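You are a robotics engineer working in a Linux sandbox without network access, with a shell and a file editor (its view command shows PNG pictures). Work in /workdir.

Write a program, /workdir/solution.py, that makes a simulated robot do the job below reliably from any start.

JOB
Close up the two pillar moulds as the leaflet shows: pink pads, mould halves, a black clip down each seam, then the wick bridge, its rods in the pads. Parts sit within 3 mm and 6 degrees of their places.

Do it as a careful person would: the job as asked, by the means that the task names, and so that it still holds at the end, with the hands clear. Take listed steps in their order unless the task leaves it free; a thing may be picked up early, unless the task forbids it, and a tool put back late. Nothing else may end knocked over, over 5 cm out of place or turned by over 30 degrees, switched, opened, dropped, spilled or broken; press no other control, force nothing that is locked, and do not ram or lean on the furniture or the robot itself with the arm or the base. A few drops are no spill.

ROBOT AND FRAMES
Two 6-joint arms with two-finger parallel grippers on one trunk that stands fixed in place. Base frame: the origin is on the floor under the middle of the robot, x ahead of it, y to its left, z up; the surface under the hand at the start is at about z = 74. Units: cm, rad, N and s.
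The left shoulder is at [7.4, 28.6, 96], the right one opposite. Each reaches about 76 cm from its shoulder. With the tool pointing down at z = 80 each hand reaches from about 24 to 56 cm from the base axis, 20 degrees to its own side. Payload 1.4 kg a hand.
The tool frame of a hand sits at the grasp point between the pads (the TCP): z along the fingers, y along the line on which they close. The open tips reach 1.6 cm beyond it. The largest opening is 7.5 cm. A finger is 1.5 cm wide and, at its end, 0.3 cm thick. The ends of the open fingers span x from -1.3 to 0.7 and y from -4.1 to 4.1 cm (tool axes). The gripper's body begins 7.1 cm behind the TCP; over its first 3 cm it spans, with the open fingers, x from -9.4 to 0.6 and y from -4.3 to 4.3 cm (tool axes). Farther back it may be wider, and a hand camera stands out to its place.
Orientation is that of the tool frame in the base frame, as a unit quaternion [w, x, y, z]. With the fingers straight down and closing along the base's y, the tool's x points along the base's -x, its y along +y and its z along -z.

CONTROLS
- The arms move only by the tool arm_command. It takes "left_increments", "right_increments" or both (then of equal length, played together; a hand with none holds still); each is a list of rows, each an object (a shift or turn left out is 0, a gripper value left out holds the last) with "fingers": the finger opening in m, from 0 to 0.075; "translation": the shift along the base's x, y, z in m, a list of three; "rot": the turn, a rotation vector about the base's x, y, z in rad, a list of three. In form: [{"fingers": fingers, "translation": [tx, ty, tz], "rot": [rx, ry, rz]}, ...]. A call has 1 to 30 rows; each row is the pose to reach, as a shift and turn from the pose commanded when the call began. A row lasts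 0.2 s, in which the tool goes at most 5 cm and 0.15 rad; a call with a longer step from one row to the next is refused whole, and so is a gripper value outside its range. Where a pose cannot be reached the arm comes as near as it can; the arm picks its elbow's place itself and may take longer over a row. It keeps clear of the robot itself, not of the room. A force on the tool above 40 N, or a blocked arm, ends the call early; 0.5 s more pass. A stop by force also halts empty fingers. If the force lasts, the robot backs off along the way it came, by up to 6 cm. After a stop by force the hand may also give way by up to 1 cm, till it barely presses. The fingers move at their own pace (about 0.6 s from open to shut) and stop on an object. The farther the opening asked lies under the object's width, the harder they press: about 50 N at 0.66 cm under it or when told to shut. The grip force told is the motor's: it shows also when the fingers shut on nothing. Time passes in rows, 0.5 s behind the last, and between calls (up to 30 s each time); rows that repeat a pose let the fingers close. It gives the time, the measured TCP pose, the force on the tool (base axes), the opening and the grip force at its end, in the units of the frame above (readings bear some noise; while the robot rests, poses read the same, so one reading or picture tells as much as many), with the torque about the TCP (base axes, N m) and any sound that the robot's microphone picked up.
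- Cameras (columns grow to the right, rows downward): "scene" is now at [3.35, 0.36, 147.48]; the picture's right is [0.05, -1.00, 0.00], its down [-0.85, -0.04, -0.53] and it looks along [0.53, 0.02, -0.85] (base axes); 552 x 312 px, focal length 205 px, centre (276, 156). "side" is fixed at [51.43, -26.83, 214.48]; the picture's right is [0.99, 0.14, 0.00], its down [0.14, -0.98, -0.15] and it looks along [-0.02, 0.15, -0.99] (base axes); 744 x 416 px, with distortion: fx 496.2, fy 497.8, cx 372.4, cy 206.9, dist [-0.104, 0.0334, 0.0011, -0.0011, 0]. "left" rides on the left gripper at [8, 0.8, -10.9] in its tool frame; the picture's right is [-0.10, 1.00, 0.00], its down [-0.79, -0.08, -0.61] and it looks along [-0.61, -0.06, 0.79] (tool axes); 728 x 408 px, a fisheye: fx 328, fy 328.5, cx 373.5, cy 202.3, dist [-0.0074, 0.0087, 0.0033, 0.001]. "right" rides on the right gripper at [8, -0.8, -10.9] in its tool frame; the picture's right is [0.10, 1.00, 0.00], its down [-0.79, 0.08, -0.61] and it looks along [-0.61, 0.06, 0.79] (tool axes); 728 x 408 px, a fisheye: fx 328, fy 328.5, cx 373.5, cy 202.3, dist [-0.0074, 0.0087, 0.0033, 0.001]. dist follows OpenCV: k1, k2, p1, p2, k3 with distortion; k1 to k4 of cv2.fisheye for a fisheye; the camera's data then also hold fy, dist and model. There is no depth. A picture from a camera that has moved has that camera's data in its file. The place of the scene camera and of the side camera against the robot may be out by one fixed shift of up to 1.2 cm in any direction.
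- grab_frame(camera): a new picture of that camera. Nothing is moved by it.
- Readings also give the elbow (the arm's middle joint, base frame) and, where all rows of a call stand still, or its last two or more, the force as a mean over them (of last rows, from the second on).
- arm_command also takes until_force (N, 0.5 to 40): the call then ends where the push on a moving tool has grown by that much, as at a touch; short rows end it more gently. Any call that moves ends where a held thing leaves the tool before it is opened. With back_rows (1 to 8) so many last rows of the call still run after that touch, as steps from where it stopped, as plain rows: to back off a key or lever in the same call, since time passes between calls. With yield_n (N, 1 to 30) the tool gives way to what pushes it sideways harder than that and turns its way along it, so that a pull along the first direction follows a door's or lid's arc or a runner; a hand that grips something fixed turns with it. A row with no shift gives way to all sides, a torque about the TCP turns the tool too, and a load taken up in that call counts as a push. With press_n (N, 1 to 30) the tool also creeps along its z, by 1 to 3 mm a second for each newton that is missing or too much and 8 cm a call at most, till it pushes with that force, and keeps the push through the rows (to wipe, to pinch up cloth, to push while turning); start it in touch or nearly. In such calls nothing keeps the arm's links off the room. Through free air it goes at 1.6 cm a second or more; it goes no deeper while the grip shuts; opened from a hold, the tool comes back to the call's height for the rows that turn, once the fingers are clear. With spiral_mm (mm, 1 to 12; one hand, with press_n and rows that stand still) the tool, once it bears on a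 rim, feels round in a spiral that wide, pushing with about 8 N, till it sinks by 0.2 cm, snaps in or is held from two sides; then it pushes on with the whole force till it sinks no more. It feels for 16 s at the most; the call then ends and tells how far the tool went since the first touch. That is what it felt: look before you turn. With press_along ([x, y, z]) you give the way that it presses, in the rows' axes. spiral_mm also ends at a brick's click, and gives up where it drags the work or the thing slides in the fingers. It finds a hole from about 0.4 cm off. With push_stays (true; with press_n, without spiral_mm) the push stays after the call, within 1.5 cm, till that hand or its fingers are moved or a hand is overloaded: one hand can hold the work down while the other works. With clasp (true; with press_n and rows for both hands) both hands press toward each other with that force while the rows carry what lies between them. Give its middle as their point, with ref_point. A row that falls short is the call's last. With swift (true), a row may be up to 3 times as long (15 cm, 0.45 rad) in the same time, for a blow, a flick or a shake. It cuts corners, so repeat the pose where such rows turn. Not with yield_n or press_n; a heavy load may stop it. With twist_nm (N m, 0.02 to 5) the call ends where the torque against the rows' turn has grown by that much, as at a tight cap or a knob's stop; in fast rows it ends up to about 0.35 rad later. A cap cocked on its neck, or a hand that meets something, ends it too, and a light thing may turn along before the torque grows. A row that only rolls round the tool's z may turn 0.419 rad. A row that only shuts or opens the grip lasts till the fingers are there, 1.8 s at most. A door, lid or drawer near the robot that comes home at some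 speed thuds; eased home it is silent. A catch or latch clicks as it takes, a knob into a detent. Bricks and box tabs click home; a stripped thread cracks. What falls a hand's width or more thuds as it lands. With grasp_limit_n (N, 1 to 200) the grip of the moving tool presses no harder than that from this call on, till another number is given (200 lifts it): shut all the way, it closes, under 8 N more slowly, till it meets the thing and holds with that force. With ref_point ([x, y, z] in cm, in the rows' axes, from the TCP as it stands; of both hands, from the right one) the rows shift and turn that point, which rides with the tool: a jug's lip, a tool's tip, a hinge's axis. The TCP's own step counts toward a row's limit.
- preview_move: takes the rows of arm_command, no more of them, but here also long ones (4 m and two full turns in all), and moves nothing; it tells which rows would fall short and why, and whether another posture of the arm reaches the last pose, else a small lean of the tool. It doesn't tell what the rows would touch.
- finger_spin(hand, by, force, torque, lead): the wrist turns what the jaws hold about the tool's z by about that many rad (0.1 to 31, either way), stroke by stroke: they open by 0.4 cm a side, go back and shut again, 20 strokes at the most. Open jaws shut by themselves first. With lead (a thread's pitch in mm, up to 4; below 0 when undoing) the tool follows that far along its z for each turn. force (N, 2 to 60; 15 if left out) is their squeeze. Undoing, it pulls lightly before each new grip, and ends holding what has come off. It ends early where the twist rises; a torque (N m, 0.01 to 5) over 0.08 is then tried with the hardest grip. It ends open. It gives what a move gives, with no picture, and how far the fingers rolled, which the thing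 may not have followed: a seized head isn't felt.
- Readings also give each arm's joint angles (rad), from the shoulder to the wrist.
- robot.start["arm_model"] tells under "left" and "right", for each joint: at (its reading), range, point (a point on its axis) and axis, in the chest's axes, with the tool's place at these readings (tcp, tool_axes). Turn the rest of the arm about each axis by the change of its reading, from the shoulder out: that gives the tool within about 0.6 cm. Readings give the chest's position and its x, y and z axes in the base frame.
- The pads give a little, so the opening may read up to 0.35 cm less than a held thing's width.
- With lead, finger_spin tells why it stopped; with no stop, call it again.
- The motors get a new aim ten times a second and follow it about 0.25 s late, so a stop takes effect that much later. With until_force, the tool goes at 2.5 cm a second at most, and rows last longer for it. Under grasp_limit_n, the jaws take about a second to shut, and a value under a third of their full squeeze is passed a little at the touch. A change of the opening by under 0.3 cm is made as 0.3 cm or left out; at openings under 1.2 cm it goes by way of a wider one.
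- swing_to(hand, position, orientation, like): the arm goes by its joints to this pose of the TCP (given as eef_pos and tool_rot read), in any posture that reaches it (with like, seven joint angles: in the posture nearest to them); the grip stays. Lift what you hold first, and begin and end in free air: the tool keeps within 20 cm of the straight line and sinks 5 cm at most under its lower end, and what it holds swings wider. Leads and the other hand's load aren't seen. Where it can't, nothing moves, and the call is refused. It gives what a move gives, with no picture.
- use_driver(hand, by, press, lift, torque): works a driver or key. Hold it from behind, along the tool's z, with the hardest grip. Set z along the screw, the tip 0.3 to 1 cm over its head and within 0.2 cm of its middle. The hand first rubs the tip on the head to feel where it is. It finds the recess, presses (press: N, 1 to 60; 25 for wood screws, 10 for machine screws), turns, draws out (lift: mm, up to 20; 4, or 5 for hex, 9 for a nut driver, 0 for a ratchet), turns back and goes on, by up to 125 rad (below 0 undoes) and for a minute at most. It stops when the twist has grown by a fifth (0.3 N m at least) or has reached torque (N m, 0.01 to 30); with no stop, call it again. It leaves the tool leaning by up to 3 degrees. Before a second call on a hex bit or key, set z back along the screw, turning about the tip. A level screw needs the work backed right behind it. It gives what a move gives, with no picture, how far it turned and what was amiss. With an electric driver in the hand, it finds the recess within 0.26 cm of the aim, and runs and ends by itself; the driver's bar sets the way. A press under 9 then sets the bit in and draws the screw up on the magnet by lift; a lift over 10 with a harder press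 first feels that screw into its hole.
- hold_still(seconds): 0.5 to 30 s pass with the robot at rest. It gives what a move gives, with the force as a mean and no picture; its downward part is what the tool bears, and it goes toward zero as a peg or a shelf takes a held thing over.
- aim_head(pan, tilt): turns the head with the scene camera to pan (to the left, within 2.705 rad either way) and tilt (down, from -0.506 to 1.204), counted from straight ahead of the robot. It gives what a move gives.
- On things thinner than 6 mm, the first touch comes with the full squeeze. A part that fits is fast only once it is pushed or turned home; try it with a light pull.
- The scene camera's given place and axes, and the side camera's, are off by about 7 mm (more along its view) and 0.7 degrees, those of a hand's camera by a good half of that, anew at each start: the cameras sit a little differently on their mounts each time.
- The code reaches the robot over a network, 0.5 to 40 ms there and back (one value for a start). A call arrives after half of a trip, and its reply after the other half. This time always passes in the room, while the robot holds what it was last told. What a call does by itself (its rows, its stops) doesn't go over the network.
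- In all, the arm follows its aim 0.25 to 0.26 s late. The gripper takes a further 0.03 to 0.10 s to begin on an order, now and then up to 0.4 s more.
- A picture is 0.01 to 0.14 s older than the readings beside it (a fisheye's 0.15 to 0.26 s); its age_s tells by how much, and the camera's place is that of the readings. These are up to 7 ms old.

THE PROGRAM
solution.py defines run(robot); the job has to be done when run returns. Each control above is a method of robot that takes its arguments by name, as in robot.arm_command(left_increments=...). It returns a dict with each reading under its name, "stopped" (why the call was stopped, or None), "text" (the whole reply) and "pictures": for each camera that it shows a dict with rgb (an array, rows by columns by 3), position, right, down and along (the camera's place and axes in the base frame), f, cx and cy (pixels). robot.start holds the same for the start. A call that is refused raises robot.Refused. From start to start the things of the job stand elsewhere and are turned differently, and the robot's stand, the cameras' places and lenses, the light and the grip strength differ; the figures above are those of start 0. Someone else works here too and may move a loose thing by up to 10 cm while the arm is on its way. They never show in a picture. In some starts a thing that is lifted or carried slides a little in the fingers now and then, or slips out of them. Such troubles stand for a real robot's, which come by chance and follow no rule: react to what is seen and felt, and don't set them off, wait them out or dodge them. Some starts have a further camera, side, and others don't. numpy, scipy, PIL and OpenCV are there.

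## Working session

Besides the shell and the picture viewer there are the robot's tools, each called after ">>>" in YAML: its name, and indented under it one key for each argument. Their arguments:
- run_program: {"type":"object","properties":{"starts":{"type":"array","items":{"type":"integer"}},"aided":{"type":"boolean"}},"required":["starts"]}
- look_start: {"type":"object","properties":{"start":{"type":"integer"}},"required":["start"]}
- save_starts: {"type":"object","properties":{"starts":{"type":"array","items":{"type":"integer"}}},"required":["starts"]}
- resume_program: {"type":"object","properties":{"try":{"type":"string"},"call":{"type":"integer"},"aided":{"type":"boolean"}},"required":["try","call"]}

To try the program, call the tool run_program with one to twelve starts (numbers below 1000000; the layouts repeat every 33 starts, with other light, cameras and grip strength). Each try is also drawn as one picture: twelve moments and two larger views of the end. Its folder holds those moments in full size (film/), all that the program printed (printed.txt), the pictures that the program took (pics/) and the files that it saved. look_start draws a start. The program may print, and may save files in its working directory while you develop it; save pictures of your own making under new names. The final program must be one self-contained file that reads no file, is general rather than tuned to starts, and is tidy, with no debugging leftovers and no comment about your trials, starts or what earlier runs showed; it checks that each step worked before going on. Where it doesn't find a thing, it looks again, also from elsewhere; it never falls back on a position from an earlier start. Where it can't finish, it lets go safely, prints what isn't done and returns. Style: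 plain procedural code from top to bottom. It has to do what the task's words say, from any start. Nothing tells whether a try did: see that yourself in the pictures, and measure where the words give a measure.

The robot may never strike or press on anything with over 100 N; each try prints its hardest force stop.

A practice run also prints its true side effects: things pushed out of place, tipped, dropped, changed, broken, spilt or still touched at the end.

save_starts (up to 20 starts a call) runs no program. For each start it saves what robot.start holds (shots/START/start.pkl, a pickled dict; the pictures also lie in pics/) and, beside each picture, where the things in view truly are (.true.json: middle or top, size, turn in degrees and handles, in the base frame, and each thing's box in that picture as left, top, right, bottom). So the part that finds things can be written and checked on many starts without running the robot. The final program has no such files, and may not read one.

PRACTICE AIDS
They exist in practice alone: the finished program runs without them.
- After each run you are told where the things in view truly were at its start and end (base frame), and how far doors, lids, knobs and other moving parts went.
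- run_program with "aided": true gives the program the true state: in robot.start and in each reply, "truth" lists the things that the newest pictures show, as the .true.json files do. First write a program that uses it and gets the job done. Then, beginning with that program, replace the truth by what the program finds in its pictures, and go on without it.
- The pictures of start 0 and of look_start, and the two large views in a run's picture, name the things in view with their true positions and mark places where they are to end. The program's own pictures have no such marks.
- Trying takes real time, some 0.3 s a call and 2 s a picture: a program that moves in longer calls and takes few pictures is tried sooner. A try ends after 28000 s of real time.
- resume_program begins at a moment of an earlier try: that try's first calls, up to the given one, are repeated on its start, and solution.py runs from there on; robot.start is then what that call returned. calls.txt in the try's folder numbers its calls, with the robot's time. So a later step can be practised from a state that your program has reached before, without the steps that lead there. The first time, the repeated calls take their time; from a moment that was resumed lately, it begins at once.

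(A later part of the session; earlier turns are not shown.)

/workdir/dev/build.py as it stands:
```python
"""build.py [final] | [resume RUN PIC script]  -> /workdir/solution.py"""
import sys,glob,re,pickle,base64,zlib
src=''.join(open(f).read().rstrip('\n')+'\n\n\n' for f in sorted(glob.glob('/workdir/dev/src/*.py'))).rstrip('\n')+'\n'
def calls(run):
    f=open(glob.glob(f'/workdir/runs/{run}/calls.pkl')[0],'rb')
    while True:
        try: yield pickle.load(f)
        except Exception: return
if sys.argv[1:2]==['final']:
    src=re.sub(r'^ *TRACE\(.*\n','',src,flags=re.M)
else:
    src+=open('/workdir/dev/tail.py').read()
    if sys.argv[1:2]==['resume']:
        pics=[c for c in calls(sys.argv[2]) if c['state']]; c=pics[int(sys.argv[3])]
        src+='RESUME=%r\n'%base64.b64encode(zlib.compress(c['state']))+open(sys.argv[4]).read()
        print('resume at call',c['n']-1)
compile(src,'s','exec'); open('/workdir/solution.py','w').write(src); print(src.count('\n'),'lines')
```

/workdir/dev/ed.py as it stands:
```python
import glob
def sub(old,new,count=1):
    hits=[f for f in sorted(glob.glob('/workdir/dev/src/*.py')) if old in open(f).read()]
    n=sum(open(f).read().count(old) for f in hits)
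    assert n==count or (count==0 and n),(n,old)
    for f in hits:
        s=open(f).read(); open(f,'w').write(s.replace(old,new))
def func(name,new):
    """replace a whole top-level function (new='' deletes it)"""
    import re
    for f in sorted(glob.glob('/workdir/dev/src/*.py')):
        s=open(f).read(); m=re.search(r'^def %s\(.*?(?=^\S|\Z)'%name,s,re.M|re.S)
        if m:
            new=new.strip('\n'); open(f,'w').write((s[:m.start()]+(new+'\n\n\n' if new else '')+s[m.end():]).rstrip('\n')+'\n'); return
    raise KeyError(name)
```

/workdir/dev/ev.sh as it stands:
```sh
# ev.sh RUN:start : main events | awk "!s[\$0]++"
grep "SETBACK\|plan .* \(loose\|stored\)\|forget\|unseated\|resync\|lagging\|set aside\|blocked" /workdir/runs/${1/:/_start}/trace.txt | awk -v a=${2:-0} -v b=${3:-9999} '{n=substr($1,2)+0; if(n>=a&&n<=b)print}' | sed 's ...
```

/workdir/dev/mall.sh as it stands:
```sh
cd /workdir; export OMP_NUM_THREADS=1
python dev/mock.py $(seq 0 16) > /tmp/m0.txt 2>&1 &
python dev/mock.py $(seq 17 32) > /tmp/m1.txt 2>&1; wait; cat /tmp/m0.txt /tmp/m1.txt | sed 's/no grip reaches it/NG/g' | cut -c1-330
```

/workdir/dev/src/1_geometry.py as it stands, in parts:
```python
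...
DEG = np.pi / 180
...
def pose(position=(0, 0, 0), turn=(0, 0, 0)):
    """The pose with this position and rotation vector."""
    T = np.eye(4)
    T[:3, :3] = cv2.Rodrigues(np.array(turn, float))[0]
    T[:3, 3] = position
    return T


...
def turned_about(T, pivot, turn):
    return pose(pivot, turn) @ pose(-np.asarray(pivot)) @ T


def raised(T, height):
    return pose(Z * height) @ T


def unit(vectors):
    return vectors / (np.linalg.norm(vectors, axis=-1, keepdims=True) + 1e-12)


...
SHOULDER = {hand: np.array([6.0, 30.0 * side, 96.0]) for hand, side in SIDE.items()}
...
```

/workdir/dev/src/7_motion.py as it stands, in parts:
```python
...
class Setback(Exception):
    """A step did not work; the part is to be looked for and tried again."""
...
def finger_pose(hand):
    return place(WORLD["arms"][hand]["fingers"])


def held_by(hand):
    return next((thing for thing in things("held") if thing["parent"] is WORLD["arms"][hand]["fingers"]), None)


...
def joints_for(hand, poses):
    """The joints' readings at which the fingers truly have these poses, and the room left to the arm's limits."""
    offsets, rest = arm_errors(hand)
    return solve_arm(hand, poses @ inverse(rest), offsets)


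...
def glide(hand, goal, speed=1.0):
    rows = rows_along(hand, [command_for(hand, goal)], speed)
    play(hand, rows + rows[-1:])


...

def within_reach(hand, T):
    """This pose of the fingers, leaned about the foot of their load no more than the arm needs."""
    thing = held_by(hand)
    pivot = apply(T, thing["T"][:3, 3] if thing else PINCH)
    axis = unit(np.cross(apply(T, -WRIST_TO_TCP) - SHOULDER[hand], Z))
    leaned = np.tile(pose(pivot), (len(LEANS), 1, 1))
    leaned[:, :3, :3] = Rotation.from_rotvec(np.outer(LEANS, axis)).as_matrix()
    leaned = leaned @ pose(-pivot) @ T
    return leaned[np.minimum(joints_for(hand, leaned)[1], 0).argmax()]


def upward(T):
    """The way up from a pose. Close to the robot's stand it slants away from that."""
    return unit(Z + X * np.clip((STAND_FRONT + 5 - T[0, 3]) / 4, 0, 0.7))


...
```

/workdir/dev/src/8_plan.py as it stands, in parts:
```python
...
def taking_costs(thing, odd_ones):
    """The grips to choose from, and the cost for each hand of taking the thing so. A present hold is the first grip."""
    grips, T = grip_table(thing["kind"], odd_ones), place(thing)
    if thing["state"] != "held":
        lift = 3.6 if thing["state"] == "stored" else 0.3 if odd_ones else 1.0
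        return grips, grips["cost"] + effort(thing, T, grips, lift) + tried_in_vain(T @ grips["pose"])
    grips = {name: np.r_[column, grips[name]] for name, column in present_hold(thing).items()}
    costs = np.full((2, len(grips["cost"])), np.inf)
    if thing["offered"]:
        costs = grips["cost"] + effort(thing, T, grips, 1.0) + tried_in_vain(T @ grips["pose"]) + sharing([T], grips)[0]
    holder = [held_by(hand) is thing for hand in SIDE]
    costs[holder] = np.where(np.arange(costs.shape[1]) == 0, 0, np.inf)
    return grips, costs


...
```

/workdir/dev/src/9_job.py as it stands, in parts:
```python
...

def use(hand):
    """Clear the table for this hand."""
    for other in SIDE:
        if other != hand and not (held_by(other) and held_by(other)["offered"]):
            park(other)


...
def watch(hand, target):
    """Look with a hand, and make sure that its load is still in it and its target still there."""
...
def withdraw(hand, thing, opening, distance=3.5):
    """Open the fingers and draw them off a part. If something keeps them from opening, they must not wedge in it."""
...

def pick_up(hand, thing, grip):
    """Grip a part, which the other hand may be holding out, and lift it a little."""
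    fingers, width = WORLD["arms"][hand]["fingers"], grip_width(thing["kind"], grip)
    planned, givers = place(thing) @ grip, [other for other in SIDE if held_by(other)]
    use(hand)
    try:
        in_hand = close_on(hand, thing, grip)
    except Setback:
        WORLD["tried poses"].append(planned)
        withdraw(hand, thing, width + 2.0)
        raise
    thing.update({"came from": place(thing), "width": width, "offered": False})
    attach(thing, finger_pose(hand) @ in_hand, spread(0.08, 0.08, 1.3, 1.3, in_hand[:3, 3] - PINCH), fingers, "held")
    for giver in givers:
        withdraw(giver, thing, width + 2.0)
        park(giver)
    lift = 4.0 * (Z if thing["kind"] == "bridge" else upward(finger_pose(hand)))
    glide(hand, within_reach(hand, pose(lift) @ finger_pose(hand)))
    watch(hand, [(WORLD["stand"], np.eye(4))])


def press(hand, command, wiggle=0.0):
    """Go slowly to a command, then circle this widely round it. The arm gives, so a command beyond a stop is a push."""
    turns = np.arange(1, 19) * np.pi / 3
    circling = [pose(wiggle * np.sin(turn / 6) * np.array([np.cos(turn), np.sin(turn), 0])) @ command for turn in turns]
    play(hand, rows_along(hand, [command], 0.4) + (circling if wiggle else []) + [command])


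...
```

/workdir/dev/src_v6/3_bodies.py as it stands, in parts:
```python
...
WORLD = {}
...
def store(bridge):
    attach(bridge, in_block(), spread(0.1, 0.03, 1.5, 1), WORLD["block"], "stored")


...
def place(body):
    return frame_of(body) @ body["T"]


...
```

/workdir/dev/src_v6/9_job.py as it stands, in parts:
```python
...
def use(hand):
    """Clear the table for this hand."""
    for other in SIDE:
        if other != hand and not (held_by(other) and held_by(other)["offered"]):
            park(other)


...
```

```bash
cd /workdir/dev; export OMP_NUM_THREADS=1; cat > e3.py <<'EOF'
from ed import *
sub('''    leaned = leaned @ pose(-pivot) @ T
    return leaned[np.minimum(joints_for(hand, leaned)[1], 0).argmax()]
''','''    return first_in_reach(hand, leaned @ pose(-pivot) @ T)
''')
sub('''def within_reach(hand, T):''','''def first_in_reach(hand, poses):
    return poses[np.minimum(joints_for(hand, np.asarray(poses))[1], 0).argmax()]


def within_reach(hand, T):''')
sub('''        lift = 3.6 if thing["state"] == "stored" else 0.3 if odd_ones else 1.0
''','''        lift = (0.3 if odd_ones else 1.0) + 3.5 * (thing["state"] == "stored")
''')
sub('''def pick_up(hand, thing, grip):''','''def draw_out(hand):
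    """Lift the bridge out of its block. The rods bind when askew, so it must neither droop nor be leaned."""
    bridge, block, low = held_by(hand), WORLD["block"], WORLD["arms"][hand]["command"]
    T, foot = finger_pose(hand), place(bridge)[:3, 3]
    tipped = turned_about(T, foot, np.cross(foot - T[:3, 3], Z) * 0.2 * DEG)
    inward = unit((SHOULDER[hand] - foot) * [1, 1, 0])
    for height in (2.0, 5.5):
        glide(hand, first_in_reach(hand, [pose(inward * shift + Z * height) @ tipped for shift in np.arange(0, 2, 0.1)]))
    watch(hand, [(WORLD["stand"], T)])
    if block["state"] == "lost" or (block["seen"] >= 12 and block["agrees"] < 0.7):
        press(hand, raised(low, -0.5))
        store(bridge)
        withdraw(hand, bridge, bridge["width"] + 2.0)
        raise Setback("the block comes along with the bridge")


def pick_up(hand, thing, grip):''')
sub('''    use(hand)
    try:
        in_hand''','''    stored = thing["state"] == "stored"
    use(hand)
    try:
        in_hand''')
sub('''    lift = 4.0 * (Z if thing["kind"] == "bridge" else upward(finger_pose(hand)))
    glide(hand, within_reach(hand, pose(lift) @ finger_pose(hand)))
    watch(hand, [(WORLD["stand"], np.eye(4))])
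''','''    if stored:
        draw_out(hand)
    else:
        glide(hand, within_reach(hand, pose(4.0 * upward(finger_pose(hand))) @ finger_pose(hand)))
        watch(hand, [(WORLD["stand"], np.eye(4))])
''')
EOF
python e3.py; time sh mall.sh
```

```text
0 p6R16 p4R4 h6L8 h4R8 h6L48> h4R12 cpR4> cpR4 cpR4 cpR12 cpR24> cpR4 beL4 Both mou  437s cpu15
1 p6R56(12)> ASIDE h6R36> p6R56(8)> p6R24 p4R4 ASIDE h6R64*(6)> h6R24 h4R4 h6R8> h6R24 h4R28> h4R12 cpR0> cpR20 cpR12 cpR40 cpR0> cpR4 beL76(8)> beR20 Both mou  595s cpu21
2 p6L4 p4R16 h6L8 h4R-16 h6L20 h4R12> h4R16 cpR4 cpR12 cpR0> cpR4 cpR32 beL4 Both mou  446s cpu11
3 p6R16 p4R4 h6L8> h6R8 h4R24> h4R4 h6L8> h6R8 h4R44> h4R8 cpR4 cpR4 cpR4 cpR8 beL20> beR20 Both mou  549s cpu17
4 p6L4 p4L24 h6L24> h6L12 h4R24> h4L24 h6L16 h4R0> h4L28 cpR44 cpR56(9)> cpL-24 cpR24 cpR52*(13)> cpL48(6) beL28 Both mou  540s cpu10
5 p6R0 p4L0 h6L8 h4R16 h6L12 h4R12 cpR0> cpR4 cpR0> cpR8 cpR-8> cpR4 cpR28 beL4 Both mou  485s cpu15
6 p6L4 p4R40 h6L28 h4R12> h4L0 h6L8 h4R0> h4L16 cpL24 cpR0> cpL12 cpR20 cpR0> cpL32 beL12 Both mou  521s cpu14
7 p6L52(5) p4R52(7)> h6R44> h6L44 h4R16 h6R24 h4R8 cpR16 cpR8 cpR0> cpR36 cpR20 beL32 Both mou  446s cpu13
8 p6L20 p4R4 h6L24 h4R64(5)> h4L4 h6L48> h6L24 h4R12 cpR36 cpR28 cpR0> cpL36 cpR8 beL8 Both mou  482s cpu8
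9 p6L4 p4L0 h6L8 h4L4 h6L8 h4R12 cpR16 cpR0> cpL4 cpR36 cpR-8 beL4 Both mou  410s cpu10
10 p6L-4 p4L20 h6L8 h4R0> h4L24 h6L8 h4R28 cpL0> cpL16 cpR28> cpL24 cpR0> cpL4 cpR0> cpL40 beL12 Both mou  561s cpu13
11 p6L4 p4R4 h6L8 h4R4 h6L8 h4R12 cpR0> cpR4 cpR4 cpR-28> cpL12 cpR4 beL8 Both mou  472s cpu12
12 p6L4 p4L4 h6L32 h4L36 h6L28 h4R0> h4L8 cpL28 cpR0> cpL4 cpR4 cpR4> cpL4 beL4 Both mou  503s cpu12
13 p6L4 p4R16 h6L12 h4R-4> h4R16 h6L16 h4R32> h4R16 cpR0> cpR4 cpR8 cpR0> cpR4 cpR0> cpR28 beL-16 Both mou  555s cpu17
14 p6L4 p4R4 h6L16 h4R8 h6L8 h4R16 cpL16 cpR16> cpL4 cpR-4 cpR28 beL4 Both mou  459s cpu14
15 p6L4 p4L0 h6L20 h4R4 h6L8 h4R16 cpR8 cpR24 cpR8 cpR4 beL4 Both mou  381s cpu7
16 p6L4 p4L8 h6L24 h4L4 h6L8 h4R0> h4L12 cpL24> cpL4 cpR8> cpL4 cpR20> cpL4 cpR0> cpL12 beL20 Both mou  539s cpu13
17 p6L8 p4R36 h6L40> h6L8 h4R0> h4R20 h6L12 h4R20 cpR8 cpR16 cpR4 cpR32 beL12 Both mou  440s cpu10
18 p6L4 p4L32 h6R40 h4R20 h6L16 h4R20 cpR0> cpL12 cpR0> cpL-8 cpR0> cpL4 cpR20 beL0 Both mou  516s cpu18
19 p6L4 p4R16 h6L20 h4R20 h6L12 h4R20 cpR44 cpR32> cpR40 cpR0(7)> cpL16(5) cpR0> cpR20 beL32 Both mou  484s cpu11
20 p6R8 p4R16 h6R20 h4R4 h6L12 h4R8 cpR4 cpR4 cpR12 cpR4 beL12 Both mou  396s cpu8
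21 p6L4 p4R4 h6L8 h4R16 h6R52> h4R12 cpR36 cpR-12 cpR8> cpL4 cpR-8 beL8 Both mou  425s cpu11
22 p6L4 p4L4 h6L20 h4R4 h6L8 h4R12 cpR0 cpR8 cpR4 cpR28 beL4 Both mou  405s cpu7
23 p6L4 p4R4 ASIDE cpR32(7)> ASIDE cpR32(7)> h6L32> h6R28 h4R4 h6L20 h4R12 cpL4 cpL8 cpR0> cpL4 cpR4 beL4 Both mou  495s cpu15
24 p6L36 p4R16 h6L8 h4R24 h6L32> h6L8 h4R16 cpL32 cpR0> cpL4 cpL32 cpR0> cpL20 beL4 Both mou  498s cpu14
25 p6L16 p4R44 h6L24 h4L56> h4L28 h6L16 h4R24> h4L24 cpL8(7)> cpL24(6) cpR52(9)> cpR20(8)> cpL24(6) cpR0(7)> cpL20(6) cpR56(6) beL36(10)> beR60(8) Both mou  601s cpu15
26 p6L4 p4R28 h6L8 h4R4 h6L24 h4R12 cpR4> cpR8 cpR4 cpR0> cpL16 cpR4 beL8 Both mou  472s cpu13
27 p6L20 p4L8 h6L24 h4R12 h6L32 h4R0> h4R12 cpR36 cpR28 cpR0(7)> cpL44 cpR8 beL-12 Both mou  439s cpu7
28 p6L4 p4R4 h6L8 h4L28> h4L4 h6L8 h4R12 cpL32 cpR8 cpR32 cpR4 beL12 Both mou  429s cpu8
29 p6L4 p4R20 h6R8 h4L-8 h6L8 h4R20 cpR8 cpR16 cpR4 cpR32> cpL8 beL4 Both mou  417s cpu9
30 p6L16 p4R4 h6R20 h4R12 h6L16 h4R12 cpL12 cpR4 cpR-4 cpR0> cpR12 beL8 Both mou  440s cpu10
31 p6L4 p4R32 h6L8 h4R32> h4L28 h6L24 h4R-20> h4L28 cpR16 cpR0> cpR24 cpR0> cpR4 cpR44 beL16 Both mou  519s cpu11
32 p6L20 p4L44> h6L28 h4R32> h4L4 h6L40 h4R0> h4L12 cpR0> cpL32 cpR0> cpL-8 cpR-24 cpR0> cpL12 beL16 Both mou  557s cpu14
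real	3m44.360s
user	5m50.577s
sys	0m50.467s
```

```bash
cd /workdir; cp -r dev/src dev/src_v7; python dev/build.py
```

```text
2032 lines
```

>>> run_program:
  starts: [1,49,91,70,73,52,56,60,41,39,35,33]
  aided: true

```text
start 1: the program ran to its end; ended at 740 s after 491 calls; force stops 0; side effects: none; picture: runs/015_start1/film.png
truly, at the start (base frame, cm): pillar mould base middle [54.4, -20.5, 75.2], turned -135.0 degrees; six-sided floor pad middle [72.2, -5.3, 75.2], turned 3.0 degrees; six-sided mould half middle [56.7, 0.7, 78.5], turned 95.0 degrees; six-sided mould half middle [76.5, -14.1, 78.5], turned -110.0 degrees; square floor pad middle [34.0, -35.5, 75.2], turned 150.0 degrees; square mould half middle [62.5, -34.4, 78.5], turned -113.0 degrees; square mould half middle [45.2, -12.2, 78.5], turned 5.0 degrees; seam clip middle [29.0, -55.5, 76.2], turned -39.0 degrees; seam clip middle [36.7, -29.5, 76.2], turned 37.0 degrees; seam clip middle [51.8, -55.9, 76.2], turned 33.0 degrees; seam clip middle [43.1, -35.0, 76.2], turned 17.0 degrees; wick bridge middle [75.2, 11.9, 79.7], turned -37.0 degrees
truly, at the end (base frame, cm): pillar mould base middle [54.4, -20.5, 75.2], turned -135.0 degrees; six-sided floor pad middle [59.3, -15.7, 76.2], turned -16.0 degrees; six-sided mould half middle [58.4, -14.8, 80.1], turned 44.0 degrees; six-sided mould half middle [60.1, -16.6, 80.1], turned -136.0 degrees; square floor pad middle [49.7, -25.3, 76.2], turned -45.0 degrees; square mould half middle [48.5, -24.1, 80.1], turned 45.0 degrees; square mould half middle [50.8, -26.5, 80.1], turned -135.0 degrees; seam clip middle [46.2, -28.6, 82.8], turned -136.0 degrees; seam clip middle [53.1, -22.0, 82.8],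 turned 45.0 degrees; seam clip middle [62.8, -12.4, 82.8], turned 44.0 degrees; seam clip middle [55.8, -19.1, 82.8], turned -136.0 degrees; wick bridge middle [54.5, -20.5, 81.2], turned -135.0 degrees
Both moulds are closed up.

start 49: the program ran to its end; ended at 633 s after 423 calls; force stops 0; side effects: none; picture: runs/015_start49/film.png
truly, at the start (base frame, cm): pillar mould base middle [47.2, 24.3, 75.2], turned -74.0 degrees; six-sided floor pad middle [30.9, 42.9, 75.2], turned -88.0 degrees; six-sided mould half middle [46.2, 45.5, 78.5], turned 154.0 degrees; six-sided mould half middle [62.0, 30.3, 78.5], turned -109.0 degrees; square floor pad middle [32.5, -12.1, 75.2], turned -66.0 degrees; square mould half middle [31.0, 24.6, 78.5], turned -125.0 degrees; square mould half middle [41.9, -25.9, 78.5], turned -44.0 degrees; seam clip middle [55.2, 5.8, 76.2], turned 110.0 degrees; seam clip middle [49.2, -6.2, 76.2], turned -33.0 degrees; seam clip middle [55.3, -9.0, 76.2], turned 68.0 degrees; seam clip middle [52.8, -14.0, 76.2], turned 128.0 degrees; wick bridge middle [49.9, 59.7, 79.7], turned -19.0 degrees; rod block middle [49.8, 59.5, 76.0], turned -19.0 degrees
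truly, at the end (base frame, cm): pillar mould base middle [47.2, 24.3, 75.2], turned -74.0 degrees; six-sided floor pad middle [45.3, 30.9, 76.2], turned 106.0 degrees; six-sided mould half middle [44.1, 30.5, 80.1], turned 106.0 degrees; six-sided mould half middle [46.5, 31.2, 80.1], turned -74.0 degrees; square floor pad middle [49.1, 17.7, 76.2], turned 16.0 degrees; square mould half middle [50.7, 18.2, 80.1], turned -74.0 degrees; square mould half middle [47.5, 17.3, 80.1], turned 106.0 degrees; seam clip middle [47.8, 22.4, 82.8], turned 106.0 degrees; seam clip middle [46.7, 26.2, 82.8], turned -74.0 degrees; seam clip middle [44.0, 35.5, 82.8], turned 108.0 degrees; seam clip middle [50.5, 13.1, 82.8], turned -73.0 degrees; wick bridge middle [47.3, 24.2, 81.2], turned -74.0 degrees; rod block middle [49.7, 59.4, 76.0], turned -19.0 degrees
six-sided pad: stopped in row 8 (left hand): the held thing left the tool; the commanded pose is now the measured one
six-sided pad: the part slipped out of the fingers
rear square half: the hand meets something
Both moulds are closed up.

start 91: the program ran to its end; ended at 688 s after 458 calls; force stops 0; side effects: none; picture: runs/015_start91/film.png
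truly, at the start (base frame, cm): pillar mould base middle [57.1, 16.6, 75.2], turned -93.0 degrees; six-sided floor pad middle [43.3, 42.3, 75.2], turned 48.0 degrees; six-sided mould half middle [42.3, 21.7, 78.5], turned 179.0 degrees; six-sided mould half middle [52.1, 38.9, 78.5], turned 103.0 degrees; square floor pad middle [56.4, -25.2, 75.2], turned 20.0 degrees; square mould half middle [54.1, -14.8, 78.5], turned -79.0 degrees; square mould half middle [62.4, -6.4, 78.5], turned 92.0 degrees; seam clip middle [44.2, -18.4, 76.2], turned 155.0 degrees; seam clip middle [48.1, -4.3, 76.2], turned -53.0 degrees; seam clip middle [67.8, -1.7, 76.2], turned 124.0 degrees; seam clip middle [46.5, 2.1, 76.2], turned 97.0 degrees; wick bridge middle [54.5, 54.0, 79.7], turned 11.0 degrees; rod block middle [54.5, 53.9, 76.0], turned 11.0 degrees
truly, at the end (base frame, cm): pillar mould base middle [57.1, 16.6, 75.2], turned -93.0 degrees; six-sided floor pad middle [57.5, 23.4, 76.2], turned 87.0 degrees; six-sided mould half middle [58.8, 23.3, 80.1], turned -93.0 degrees; six-sided mould half middle [56.3, 23.4, 80.1], turned 87.0 degrees; square floor pad middle [56.7, 9.9, 76.2], turned -3.0 degrees; square mould half middle [55.1, 9.9, 80.1], turned 87.0 degrees; square mould half middle [58.3, 9.8, 80.1], turned -93.0 degrees; seam clip middle [57.9, 28.2, 82.8], turned 84.0 degrees; seam clip middle [57.3, 18.5, 82.8], turned -92.0 degrees; seam clip middle [56.4, 5.0, 82.8], turned -93.0 degrees; seam clip middle [57.0, 14.7, 82.8], turned 87.0 degrees; wick bridge middle [57.0, 16.6, 81.3], turned -93.0 degrees; rod block middle [54.4, 53.8, 76.0], turned 11.0 degrees
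Both moulds are closed up.

start 70: the program ran to its end; ended at 797 s after 540 calls; force stops 0; side effects: none; picture: runs/015_start70/film.png
truly, at the start (base frame, cm): pillar mould base middle [55.2, 11.9, 75.2], turned 49.0 degrees; six-sided floor pad middle [36.1, 23.4, 75.2], turned -137.0 degrees; six-sided mould half middle [62.2, 32.4, 78.5], turned -122.0 degrees; six-sided mould half middle [37.3, 33.4, 78.5], turned -62.0 degrees; square floor pad middle [36.1, 7.0, 75.2], turned -25.0 degrees; square mould half middle [37.3, -23.8, 78.5], turned -84.0 degrees; square mould half middle [58.0, -12.2, 78.5], turned -156.0 degrees; seam clip middle [68.9, -9.2, 76.2], turned -116.0 degrees; seam clip middle [72.7, -18.4, 76.2], turned -34.0 degrees; seam clip middle [50.2, -8.5, 76.2], turned 35.0 degrees; seam clip middle [42.9, -10.9, 76.2], turned 166.0 degrees; wick bridge middle [43.8, 47.5, 79.7], turned -14.0 degrees; rod block middle [43.8, 47.4, 76.0], turned -14.0 degrees
truly, at the end (base frame, cm): pillar mould base middle [55.2, 11.9, 75.2], turned 49.0 degrees; six-sided floor pad middle [50.8, 6.8, 76.2], turned -11.0 degrees; six-sided mould half middle [49.9, 7.6, 80.1], turned 49.0 degrees; six-sided mould half middle [51.8, 5.9, 80.1], turned -131.0 degrees; square floor pad middle [59.7, 17.0, 76.2], turned 49.0 degrees; square mould half middle [60.9, 16.0, 80.1], turned -131.0 degrees; square mould half middle [58.4, 18.1, 80.1], turned 49.0 degrees; seam clip middle [56.5, 13.3, 82.8], turned -131.0 degrees; seam clip middle [47.7, 3.1, 82.8], turned -130.0 degrees; seam clip middle [54.0, 10.4, 82.8], turned 48.0 degrees; seam clip middle [62.9, 20.6, 82.8], turned 49.0 degrees; wick bridge middle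 [55.3, 12.0, 81.2], turned 49.0 degrees; rod block middle [43.7, 47.3, 76.0], turned -14.0 degrees
Both moulds are closed up.

start 73: the program ran to its end; ended at 642 s after 437 calls; force stops 0; side effects: none; picture: runs/015_start73/film.png
truly, at the start (base frame, cm): pillar mould base middle [49.6, -10.0, 75.2], turned -179.0 degrees; six-sided floor pad middle [59.4, 20.8, 75.2], turned -143.0 degrees; six-sided mould half middle [59.3, 5.5, 78.5], turned -76.0 degrees; six-sided mould half middle [47.8, 3.1, 78.5], turned -67.0 degrees; square floor pad middle [72.8, -14.2, 75.2], turned 46.0 degrees; square mould half middle [40.3, -51.5, 78.5], turned 149.0 degrees; square mould half middle [57.0, -23.7, 78.5], turned 63.0 degrees; seam clip middle [58.5, -42.4, 76.2], turned -176.0 degrees; seam clip middle [46.8, -21.5, 76.2], turned -128.0 degrees; seam clip middle [52.8, -39.6, 76.2], turned -120.0 degrees; seam clip middle [56.4, -34.4, 76.2], turned -99.0 degrees; wick bridge middle [62.1, 36.3, 79.7], turned -5.0 degrees
truly, at the end (base frame, cm): pillar mould base middle [49.6, -10.0, 75.2], turned -179.0 degrees; six-sided floor pad middle [56.3, -9.9, 76.2], turned -179.0 degrees; six-sided mould half middle [56.4, -11.1, 80.1], turned -179.0 degrees; six-sided mould half middle [56.3, -8.6, 80.1], turned 1.0 degrees; square floor pad middle [42.8, -10.2, 76.2], turned 91.0 degrees; square mould half middle [42.7, -8.6, 80.1], turned 1.0 degrees; square mould half middle [42.8, -11.9, 80.1], turned -178.0 degrees; seam clip middle [38.0, -10.4, 82.8], turned -179.0 degrees; seam clip middle [51.5, -10.1, 82.8], turned -178.0 degrees; seam clip middle [61.2, -9.8, 82.8], turned 1.0 degrees; seam clip middle [47.6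, -10.1, 82.8], turned 1.0 degrees; wick bridge middle [49.6, -10.0, 81.2], turned 1.0 degrees
six-sided pad: something has been moved
Both moulds are closed up.

start 52: the program ran to its end; ended at 673 s after 432 calls; force stops 0; side effects: none; picture: runs/015_start52/film.png
truly, at the start (base frame, cm): pillar mould base middle [52.0, 5.1, 75.2], turned -98.0 degrees; six-sided floor pad middle [38.0, 20.4, 75.2], turned -10.0 degrees; six-sided mould half middle [42.8, 32.4, 78.5], turned 87.0 degrees; six-sided mould half middle [52.9, 27.0, 78.5], turned 142.0 degrees; square floor pad middle [34.4, 3.9, 75.2], turned -121.0 degrees; square mould half middle [52.9, -37.7, 78.5], turned 123.0 degrees; square mould half middle [45.1, -14.2, 78.5], turned -173.0 degrees; seam clip middle [53.0, -20.3, 76.2], turned 127.0 degrees; seam clip middle [43.3, -24.8, 76.2], turned 140.0 degrees; seam clip middle [38.2, -24.2, 76.2], turned -18.0 degrees; seam clip middle [64.3, -19.6, 76.2], turned -159.0 degrees; wick bridge middle [54.3, 44.5, 79.7], turned 2.0 degrees; rod block middle [54.3, 44.4, 76.0], turned 2.0 degrees
truly, at the end (base frame, cm): pillar mould base middle [52.0, 5.1, 75.2], turned -98.0 degrees; six-sided floor pad middle [53.0, 11.8, 76.2], turned 82.0 degrees; six-sided mould half middle [51.8, 12.0, 80.1], turned 82.0 degrees; six-sided mould half middle [54.2, 11.6, 80.1], turned -98.0 degrees; square mould half middle [49.4, -1.4, 80.1], turned 82.0 degrees; square mould half middle [52.6, -1.9, 80.1], turned -98.0 degrees; seam clip middle [52.2, 7.0, 82.8], turned -99.0 degrees; seam clip middle [53.7, 16.6, 82.8], turned 81.0 degrees; seam clip middle [50.3, -6.4, 82.8], turned -99.0 degrees; seam clip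 middle [51.7, 3.1, 82.8], turned 81.0 degrees; wick bridge middle [52.0, 5.0, 81.2], turned -99.0 degrees; rod block middle [54.3, 44.4, 76.0], turned 2.0 degrees
square pad: something has been moved
square pad: something has been moved
Both moulds are closed up.

start 56: the program ran to its end; ended at 1104 s after 534 calls; force stops 0; side effects: none; picture: runs/015_start56/film.png
truly, at the start (base frame, cm): pillar mould base middle [41.7, 3.6, 75.2], turned -93.0 degrees; six-sided floor pad middle [29.5, 0.1, 75.2], turned 154.0 degrees; six-sided mould half middle [54.5, -6.3, 78.5], turned -94.0 degrees; six-sided mould half middle [54.7, 11.0, 78.5], turned 32.0 degrees; square floor pad middle [40.4, -15.4, 75.2], turned 93.0 degrees; square mould half middle [32.1, -27.7, 78.5], turned 109.0 degrees; square mould half middle [52.0, -15.5, 78.5], turned 17.0 degrees; seam clip middle [34.7, -19.2, 76.2], turned -69.0 degrees; seam clip middle [30.7, -13.8, 76.2], turned -128.0 degrees; seam clip middle [60.4, -4.3, 76.2], turned -179.0 degrees; seam clip middle [53.9, -32.9, 76.2], turned 123.0 degrees; wick bridge middle [38.0, 40.9, 79.7], turned -25.0 degrees; rod block middle [37.9, 40.8, 76.0], turned -25.0 degrees
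truly, at the end (base frame, cm): pillar mould base middle [41.7, 3.6, 75.2], turned -93.0 degrees; six-sided floor pad middle [42.0, 10.4, 76.2], turned 28.0 degrees; six-sided mould half middle [43.3, 10.4, 80.1], turned -92.0 degrees; six-sided mould half middle [40.7, 10.5, 80.1], turned 88.0 degrees; square floor pad middle [41.4, -3.2, 76.2], turned 87.0 degrees; square mould half middle [39.8, -3.1, 80.1], turned 88.0 degrees; square mould half middle [43.0, -3.2, 80.1], turned -92.0 degrees; seam clip middle [42.1, 15.2, 82.8], turned 88.0 degrees; seam clip middle [41.6, 1.6, 82.8], turned 88.0 degrees; seam clip middle [41.9, 5.6, 82.8], turned -92.0 degrees; seam clip middle [41.3, -7.9, 82.8], turned -93.0 degrees; wick bridge middle [41.6, 17.0, 80.1], turned 6.0 degrees; rod block middle [37.9, 40.8, 76.0], turned -25.0 degrees
wick bridge: stopped in row 10 (left hand): the held thing left the tool; the commanded pose is now the measured one
wick bridge: the part slipped out of the fingers
wick bridge: something has been moved
wick bridge: the hand meets something
wick bridge: the part is not to be seen between the fingers
wick bridge: something has been moved
wick bridge: something has been moved
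wick bridge: the part is not to be seen between the fingers
wick bridge: something has been moved
wick bridge: something has been moved
wick bridge: something has been moved
wick bridge: something has been moved
wick bridge: something has been moved
wick bridge: something has been moved
wick bridge: something has been moved
wick bridge: something has been moved
wick bridge: the part is not to be seen between the fingers
wick bridge: something has been moved
wick bridge: the part is not to be seen between the fingers
Not done: wick bridge

start 60: the program ran to its end; ended at 621 s after 425 calls; force stops 0; side effects: none; picture: runs/015_start60/film.png
truly, at the start (base frame, cm): pillar mould base middle [51.4, 4.5, 75.2], turned -144.0 degrees; six-sided floor pad middle [39.1, 48.8, 75.2], turned 26.0 degrees; six-sided mould half middle [52.2, 20.4, 78.5], turned 178.0 degrees; six-sided mould half middle [62.7, 30.4, 78.5], turned -39.0 degrees; square floor pad middle [31.5, -4.1, 75.2], turned 47.0 degrees; square mould half middle [51.0, -43.3, 78.5], turned 144.0 degrees; square mould half middle [32.8, -15.9, 78.5], turned -94.0 degrees; seam clip middle [37.9, -33.0, 76.2], turned -145.0 degrees; seam clip middle [47.8, -18.1, 76.2], turned -105.0 degrees; seam clip middle [31.8, -27.4, 76.2], turned -135.0 degrees; seam clip middle [57.6, -25.7, 76.2], turned 53.0 degrees; wick bridge middle [38.3, 31.6, 79.7], turned -24.0 degrees; rod block middle [38.2, 31.5, 76.0], turned -24.0 degrees
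truly, at the end (base frame, cm): pillar mould base middle [51.4, 4.5, 75.2], turned -144.0 degrees; six-sided floor pad middle [56.9, 8.5, 76.2], turned -24.0 degrees; six-sided mould half middle [57.6, 7.5, 80.1], turned -145.0 degrees; six-sided mould half middle [56.2, 9.5, 80.1], turned 35.0 degrees; square floor pad middle [45.9, 0.5, 76.2], turned -54.0 degrees; square mould half middle [44.9, 1.8, 80.1], turned 36.0 degrees; square mould half middle [46.9, -0.8, 80.1], turned -144.0 degrees; seam clip middle [42.0, -2.4, 82.8], turned -144.0 degrees; seam clip middle [53.0, 5.7, 82.8], turned -145.0 degrees; seam clip middle [60.9, 11.2, 82.8], turned 35.0 degrees; seam clip middle [49.8, 3.3, 82.8], turned 36.0 degrees; wick bridge middle [51.4, 4.5, 81.2], turned -144.0 degrees; rod block middle [38.2, 31.5, 76.0], turned -24.0 degrees
Both moulds are closed up.

start 41: the program ran to its end; ended at 229 s after 139 calls; force stops 0; side effects: none; picture: runs/015_start41/film.png
truly, at the start (base frame, cm): pillar mould base middle [48.6, 6.1, 75.2], turned -172.0 degrees; six-sided floor pad middle [53.7, 27.7, 75.2], turned 179.0 degrees; six-sided mould half middle [71.4, 16.6, 78.5], turned -67.0 degrees; six-sided mould half middle [48.0, 20.3, 78.5], turned 161.0 degrees; square floor pad middle [42.5, -11.4, 75.2], turned 179.0 degrees; square mould half middle [56.4, -20.6, 78.5], turned 3.0 degrees; square mould half middle [68.1, -1.6, 78.5], turned 108.0 degrees; seam clip middle [47.3, -5.5, 76.2], turned -100.0 degrees; seam clip middle [60.4, -9.9, 76.2], turned 23.0 degrees; seam clip middle [42.7, -19.5, 76.2], turned -151.0 degrees; seam clip middle [56.1, -35.3, 76.2], turned -78.0 degrees; wick bridge middle [54.6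, 48.8, 79.7], turned 7.0 degrees; rod block middle [54.6, 48.7, 76.0], turned 7.0 degrees
truly, at the end (base frame, cm): pillar mould base middle [48.6, 6.1, 75.2], turned -172.0 degrees; six-sided floor pad middle [55.3, 7.0, 76.2], turned -172.0 degrees; six-sided mould half middle [71.4, 16.6, 78.5], turned -67.0 degrees; six-sided mould half middle [55.4, 5.8, 80.1], turned -172.0 degrees; square floor pad middle [41.9, 5.1, 76.2], turned -82.0 degrees; square mould half middle [56.4, -20.6, 78.5], turned 3.0 degrees; square mould half middle [48.1, 18.6, 75.6], turned 165.0 degrees; seam clip middle [47.3, -5.5, 76.2], turned -100.0 degrees; seam clip middle [60.4, -9.9, 76.2], turned 23.0 degrees; seam clip middle [42.7, -19.5, 76.2], turned -151.0 degrees; seam clip middle [56.1, -35.3, 76.2], turned -78.0 degrees; wick bridge middle [54.6, 48.8, 79.7], turned 7.0 degrees; rod block middle [54.6, 48.7, 76.0], turned 7.0 degrees
six-sided pad: the hand meets something
rear square half: stopped in row 11 (right hand): the held thing left the tool; the commanded pose is now the measured one
rear square half: the part slipped out of the fingers
rear square half: no grip reaches it
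rear square half: no grip reaches it
rear square half: no grip reaches it
rear square half: no grip reaches it
rear square half: no grip reaches it
rear square half: no grip reaches it
rear square half: no grip reaches it
rear square half: no grip reaches it
rear square half: no grip reaches it
rear square half: no grip reaches it
rear square half: no grip reaches it
rear square half: no grip reaches it
rear square half: no grip reaches it
rear square half: no grip reaches it
rear square half: no grip reaches it
rear square half: no grip reaches it
rear square half: no grip reaches it
Not done: rear square half, front six-sided half, front square half, six-sided mould's inner clip, square mould's inner clip, six-sided mould's outer clip, square mould's outer clip, wick bridge

start 39: the program ran to its end; ended at 713 s after 466 calls; force stops 0; side effects: none; picture: runs/015_start39/film.png
truly, at the start (base frame, cm): pillar mould base middle [46.8, 10.6, 75.2], turned 3.0 degrees; six-sided floor pad middle [39.0, 25.5, 75.2], turned 55.0 degrees; six-sided mould half middle [38.4, 39.9, 78.5], turned -144.0 degrees; six-sided mould half middle [61.8, 26.6, 78.5], turned 35.0 degrees; square floor pad middle [61.7, -22.2, 75.2], turned -86.0 degrees; square mould half middle [35.1, -13.4, 78.5], turned 53.0 degrees; square mould half middle [55.3, -13.6, 78.5], turned 0.0 degrees; seam clip middle [44.8, -42.2, 76.2], turned 111.0 degrees; seam clip middle [46.3, -8.4, 76.2], turned -82.0 degrees; seam clip middle [40.3, -29.6, 76.2], turned 146.0 degrees; seam clip middle [32.6, -24.2, 76.2], turned 8.0 degrees; wick bridge middle [54.0, 47.3, 79.7], turned -4.0 degrees; rod block middle [54.0, 47.1, 76.0], turned -4.0 degrees
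truly, at the end (base frame, cm): pillar mould base middle [46.8, 10.6, 75.2], turned 3.0 degrees; six-sided floor pad middle [40.0, 10.2, 76.2], turned 3.0 degrees; six-sided mould half middle [40.1, 9.0, 80.1], turned -177.0 degrees; six-sided mould half middle [40.0, 11.5, 80.1], turned 3.0 degrees; square floor pad middle [53.6, 10.9, 76.2], turned -87.0 degrees; square mould half middle [53.7, 9.3, 80.1], turned -177.0 degrees; square mould half middle [53.6, 12.6, 80.1], turned 3.0 degrees; seam clip middle [58.5, 11.2, 82.8], turned 2.0 degrees; seam clip middle [44.8, 10.4, 82.8], turned 3.0 degrees; seam clip middle [35.2, 10.0, 82.8], turned -177.0 degrees; seam clip middle [48.9, 10.7, 82.8], turned -177.0 degrees; wick bridge middle [46.9, 10.6, 81.2], turned 3.0 degrees; rod block middle [53.9, 47.1, 76.0], turned -4.0 degrees
Both moulds are closed up.

start 35: the program ran to its end; ended at 612 s after 397 calls; force stops 0; side effects: none; picture: runs/015_start35/film.png
truly, at the start (base frame, cm): pillar mould base middle [40.4, -0.3, 75.2], turned 22.0 degrees; six-sided floor pad middle [34.2, 18.9, 75.2], turned 99.0 degrees; six-sided mould half middle [49.3, 18.8, 78.5], turned -23.0 degrees; six-sided mould half middle [59.8, 22.3, 78.5], turned -60.0 degrees; square floor pad middle [41.1, -29.1, 75.2], turned -9.0 degrees; square mould half middle [52.1, -16.5, 78.5], turned 5.0 degrees; square mould half middle [40.6, -16.6, 78.5], turned 168.0 degrees; seam clip middle [34.5, -23.3, 76.2], turned 40.0 degrees; seam clip middle [53.3, -28.1, 76.2], turned 85.0 degrees; seam clip middle [48.8, -23.3, 76.2], turned 178.0 degrees; seam clip middle [27.8, -23.4, 76.2], turned -34.0 degrees; wick bridge middle [43.1, 36.3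, 79.7], turned 0.0 degrees; rod block middle [43.1, 36.1, 76.0], turned 0.0 degrees
truly, at the end (base frame, cm): pillar mould base middle [40.4, -0.3, 75.2], turned 22.0 degrees; six-sided floor pad middle [34.0, -2.8, 76.2], turned -158.0 degrees; six-sided mould half middle [33.5, -1.6, 80.1], turned 22.0 degrees; six-sided mould half middle [34.5, -4.0, 80.1], turned -158.0 degrees; square floor pad middle [46.6, 2.3, 76.2], turned 22.0 degrees; square mould half middle [47.3, 0.8, 80.1], turned -158.0 degrees; square mould half middle [46.1, 3.8, 80.1], turned 22.0 degrees; seam clip middle [38.5, -1.0, 82.8], turned 22.0 degrees; seam clip middle [51.2, 4.1, 82.8], turned 22.0 degrees; seam clip middle [42.3, 0.4, 82.8], turned -158.0 degrees; seam clip middle [29.6, -4.6, 82.8], turned -159.0 degrees; wick bridge middle [40.3, -0.3, 81.2], turned -158.0 degrees; rod block middle [43.1, 36.1, 76.0], turned 0.0 degrees
front six-sided half: the hand meets something
Both moulds are closed up.

start 33: the program ran to its end; ended at 1323 s after 608 calls; force stops 0; side effects: none; picture: runs/015_start33/film.png
truly, at the start (base frame, cm): pillar mould base middle [34.8, -3.9, 75.2], turned -94.0 degrees; six-sided floor pad middle [50.8, -1.4, 75.2], turned -18.0 degrees; six-sided mould half middle [51.0, 13.5, 78.5], turned -123.0 degrees; six-sided mould half middle [70.0, 23.0, 78.5], turned -162.0 degrees; square floor pad middle [48.0, -43.8, 75.2], turned -21.0 degrees; square mould half middle [50.9, -11.7, 78.5], turned -39.0 degrees; square mould half middle [51.3, -21.0, 78.5], turned 156.0 degrees; seam clip middle [35.2, -27.4, 76.2], turned 19.0 degrees; seam clip middle [37.1, -31.6, 76.2], turned 72.0 degrees; seam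 clip middle [53.5, -27.4, 76.2], turned 117.0 degrees; seam clip middle [62.4, -33.7, 76.2], turned 99.0 degrees; wick bridge middle [47.2, 30.7, 79.7], turned -20.0 degrees; rod block middle [47.1, 30.6, 76.0], turned -20.0 degrees
truly, at the end (base frame, cm): pillar mould base middle [34.8, -3.9, 75.2], turned -94.0 degrees; six-sided floor pad middle [35.2, 2.9, 76.2], turned -94.0 degrees; six-sided mould half middle [51.0, 13.5, 78.5], turned -123.0 degrees; six-sided mould half middle [70.0, 23.0, 78.5], turned -162.0 degrees; square floor pad middle [31.8, -6.5, 76.9], turned -176.0 degrees; square mould half middle [50.9, -11.7, 78.5], turned -39.0 degrees; square mould half middle [51.3, -21.0, 78.5], turned 156.0 degrees; seam clip middle [35.2, -27.4, 76.2], turned 19.0 degrees; seam clip middle [37.1, -31.6, 76.2], turned 72.0 degrees; seam clip middle [53.5, -27.4, 76.2], turned 117.0 degrees; seam clip middle [62.4, -33.7, 76.2], turned 99.0 degrees; wick bridge middle [47.2, 30.7, 79.7], turned -20.0 degrees; rod block middle [47.1, 30.6, 76.0], turned -20.0 degrees
square pad: stopped in row 18 (right hand): the held thing left the tool; the commanded pose is now the measured one
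square pad: the part slipped out of the fingers
square pad: something has been moved
square pad: something has been moved
square pad: no pad is to be seen
square pad: something has been moved
square pad: no pad is to be seen
square pad: no pad is to be seen
square pad: no pad is to be seen
square pad: no pad is to be seen
square pad: no pad is to be seen
square pad: no pad is to be seen
square pad: no pad is to be seen
square pad: no pad is to be seen
square pad: no pad is to be seen
square pad: no pad is to be seen
square pad: no pad is to be seen
square pad: no pad is to be seen
square pad: no pad is to be seen
Not done: square pad, rear six-sided half, rear square half, front six-sided half, front square half, six-sided mould's inner clip, square mould's inner clip, six-sided mould's outer clip, square mould's outer clip, wick bridge
```

```bash
cd /workdir; grep -H "left the tool" runs/*/trace.txt | cut -c1-110; ls runs | wc -l; cd dev; sh ev.sh 015:56 | tail -60 | cut -c1-150 | head -40
```

```text
runs/010_start9/trace.txt:[23 p8 t46] REPLY stopped in row 15 (left hand): the held thing left the tool; the c
runs/010_start9/trace.txt:[23 p8 t46] SETBACK stopped in row 15 (left hand): the held thing left the tool; the
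runs/011_start12/trace.txt:[16 p5 t29] REPLY stopped in row 7 (left hand): the held thing left the tool; the c
runs/011_start12/trace.txt:[16 p5 t29] SETBACK stopped in row 7 (left hand): the held thing left the tool; the
runs/012_start17/trace.txt:[364 p152 t539] REPLY stopped in row 8 (left hand): the held thing left the tool; t
runs/012_start17/trace.txt:[364 p152 t539] SETBACK stopped in row 8 (left hand): the held thing left the tool;
runs/013_start12/trace.txt:[360 p147 t567] REPLY stopped in row 6 (left hand): the held thing left the tool; t
runs/013_start12/trace.txt:[360 p147 t567] SETBACK stopped in row 6 (left hand): the held thing left the tool;
runs/013_start29/trace.txt:[306 p126 t472] REPLY stopped in row 4 (left hand): the held thing left the tool; t
runs/013_start29/trace.txt:[306 p126 t472] SETBACK stopped in row 4 (left hand): the held thing left the tool;
runs/014_start1/trace.txt:[516 p217 t761] REPLY stopped in row 8 (left hand): the held thing left the tool; th
runs/014_start1/trace.txt:[516 p217 t761] SETBACK stopped in row 8 (left hand): the held thing left the tool; 
runs/015_start33/trace.txt:[71 p28 t119] REPLY stopped in row 18 (right hand): the held thing left the tool; t
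runs/015_start33/trace.txt:[71 p28 t119] SETBACK stopped in row 18 (right hand): the held thing left the tool;
runs/015_start41/trace.txt:[133 p53 t218] REPLY stopped in row 11 (right hand): the held thing left the tool; 
runs/015_start41/trace.txt:[133 p53 t218] SETBACK stopped in row 11 (right hand): the held thing left the tool
runs/015_start49/trace.txt:[11 p3 t18] REPLY stopped in row 8 (left hand): the held thing left the tool; the c
runs/015_start49/trace.txt:[11 p3 t18] SETBACK stopped in row 8 (left hand): the held thing left the tool; the
runs/015_start56/trace.txt:[372 p150 t587] REPLY stopped in row 10 (left hand): the held thing left the tool; 
runs/015_start56/trace.txt:[372 p150 t587] SETBACK stopped in row 10 (left hand): the held thing left the tool
84
[59 p23] set aside half6 [54. -6.]
[79 p31] plan half6 loose left tilt 36 extra 0.0 cost 2.34 direct 1000.58 pick 0.0 seat 0.02 [56. 24.]
[102 p40] plan half6 loose left tilt 16 extra 0.0 cost 0.19 direct 0.19 pick 0.0 seat 0.02 None
[130 p52] plan half4 loose right tilt 4 extra 0.0 cost 0.01 direct 0.01 pick 0.0 seat 0.0 None
[155 p62] plan half6 loose left tilt 20 extra 0.0 cost 1.51 direct 1.51 pick 0.0 seat 0.02 None
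[178 p71] plan half4 loose right tilt 8 extra 0.0 cost 0.25 direct 0.25 pick 0.0 seat 0.25 None
[207 p83] plan clip loose right tilt 32 extra 0.0 cost 2.29 direct 2.29 pick 0.0 seat 1.06 None
[234 p95] plan clip loose left tilt 8 extra 0.0 cost 1.14 direct 1.14 pick 0.0 seat 1.14 None
[272 p111] plan clip loose right tilt 0 extra 0.0 cost 3.04 direct 3.06 pick 0.0 seat 1.1 [ 32. -17.]
[292 p118] plan clip loose left tilt 20 extra 0.0 cost 1.41 direct 1.41 pick 0.0 seat 1.05 None
[331 p134] plan clip loose right tilt 8 extra 0.0 cost 1.15 direct 1.15 pick 0.0 seat 1.14 None
[358 p145] plan bridge stored left tilt 4 extra 0.0 cost 0.88 direct 0.88 pick 0.0 seat 0.88 None
[372 p150] SETBACK stopped in row 10 (left hand): the held thing left the tool; the commanded pose is now the measured o
[372 p150] SETBACK the part slipped out of the fingers
[375 p151] plan bridge loose left tilt 48 extra 4.4 cost 9.55 direct inf pick 4.67 seat 0.88 [ 41. -26.]
[377 p152] forget bridge 24
[380 p152] SETBACK something has been moved
[383 p153] plan bridge loose right tilt 24 extra 4.4 cost 10.31 direct inf pick 4.64 seat 0.88 [32. 28.]
[395 p156] SETBACK the hand meets something
[395 p156] plan bridge loose right tilt -16 extra 4.4 cost 10.59 direct inf pick 4.64 seat 1.05 [32. 28.]
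[405 p159] SETBACK the part is not to be seen between the fingers
[409 p160] plan bridge loose left tilt 32 extra 4.4 cost 10.75 direct inf pick 5.62 seat 0.87 [ 41. -26.]
[411 p161] forget bridge 24
[414 p161] SETBACK something has been moved
[417 p162] plan bridge loose left tilt 44 extra 4.2 cost 11.37 direct inf pick 5.59 seat 0.87 [ 44. -26.]
[419 p163] forget bridge 24
[422 p163] SETBACK something has been moved
[425 p164] plan bridge loose right tilt 40 extra 4.4 cost 10.94 direct inf pick 4.66 seat 0.86 [32. 28.]
[435 p167] SETBACK the part is not to be seen between the fingers
[439 p168] plan bridge loose left tilt 48 extra 4.4 cost 13.53 direct inf pick 5.6 seat 0.86 [ 47. -26.]
[441 p169] forget bridge 24
[444 p169] SETBACK something has been moved
[447 p170] plan bridge loose left tilt 32 extra 4.4 cost 14.89 direct inf pick 5.59 seat 0.86 [ 41. -26.]
[449 p171] forget bridge 24
[452 p171] SETBACK something has been moved
[455 p172] plan bridge loose left tilt 20 extra 4.4 cost 15.09 direct inf pick 5.57 seat 0.85 [ 50. -26.]
[457 p173] forget bridge 24
[460 p173] SETBACK something has been moved
[463 p174] plan bridge loose left tilt 44 extra 4.2 cost 15.48 direct inf pick 5.59 seat 0.86 [ 47. -29.]
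[465 p175] forget bridge 24
```

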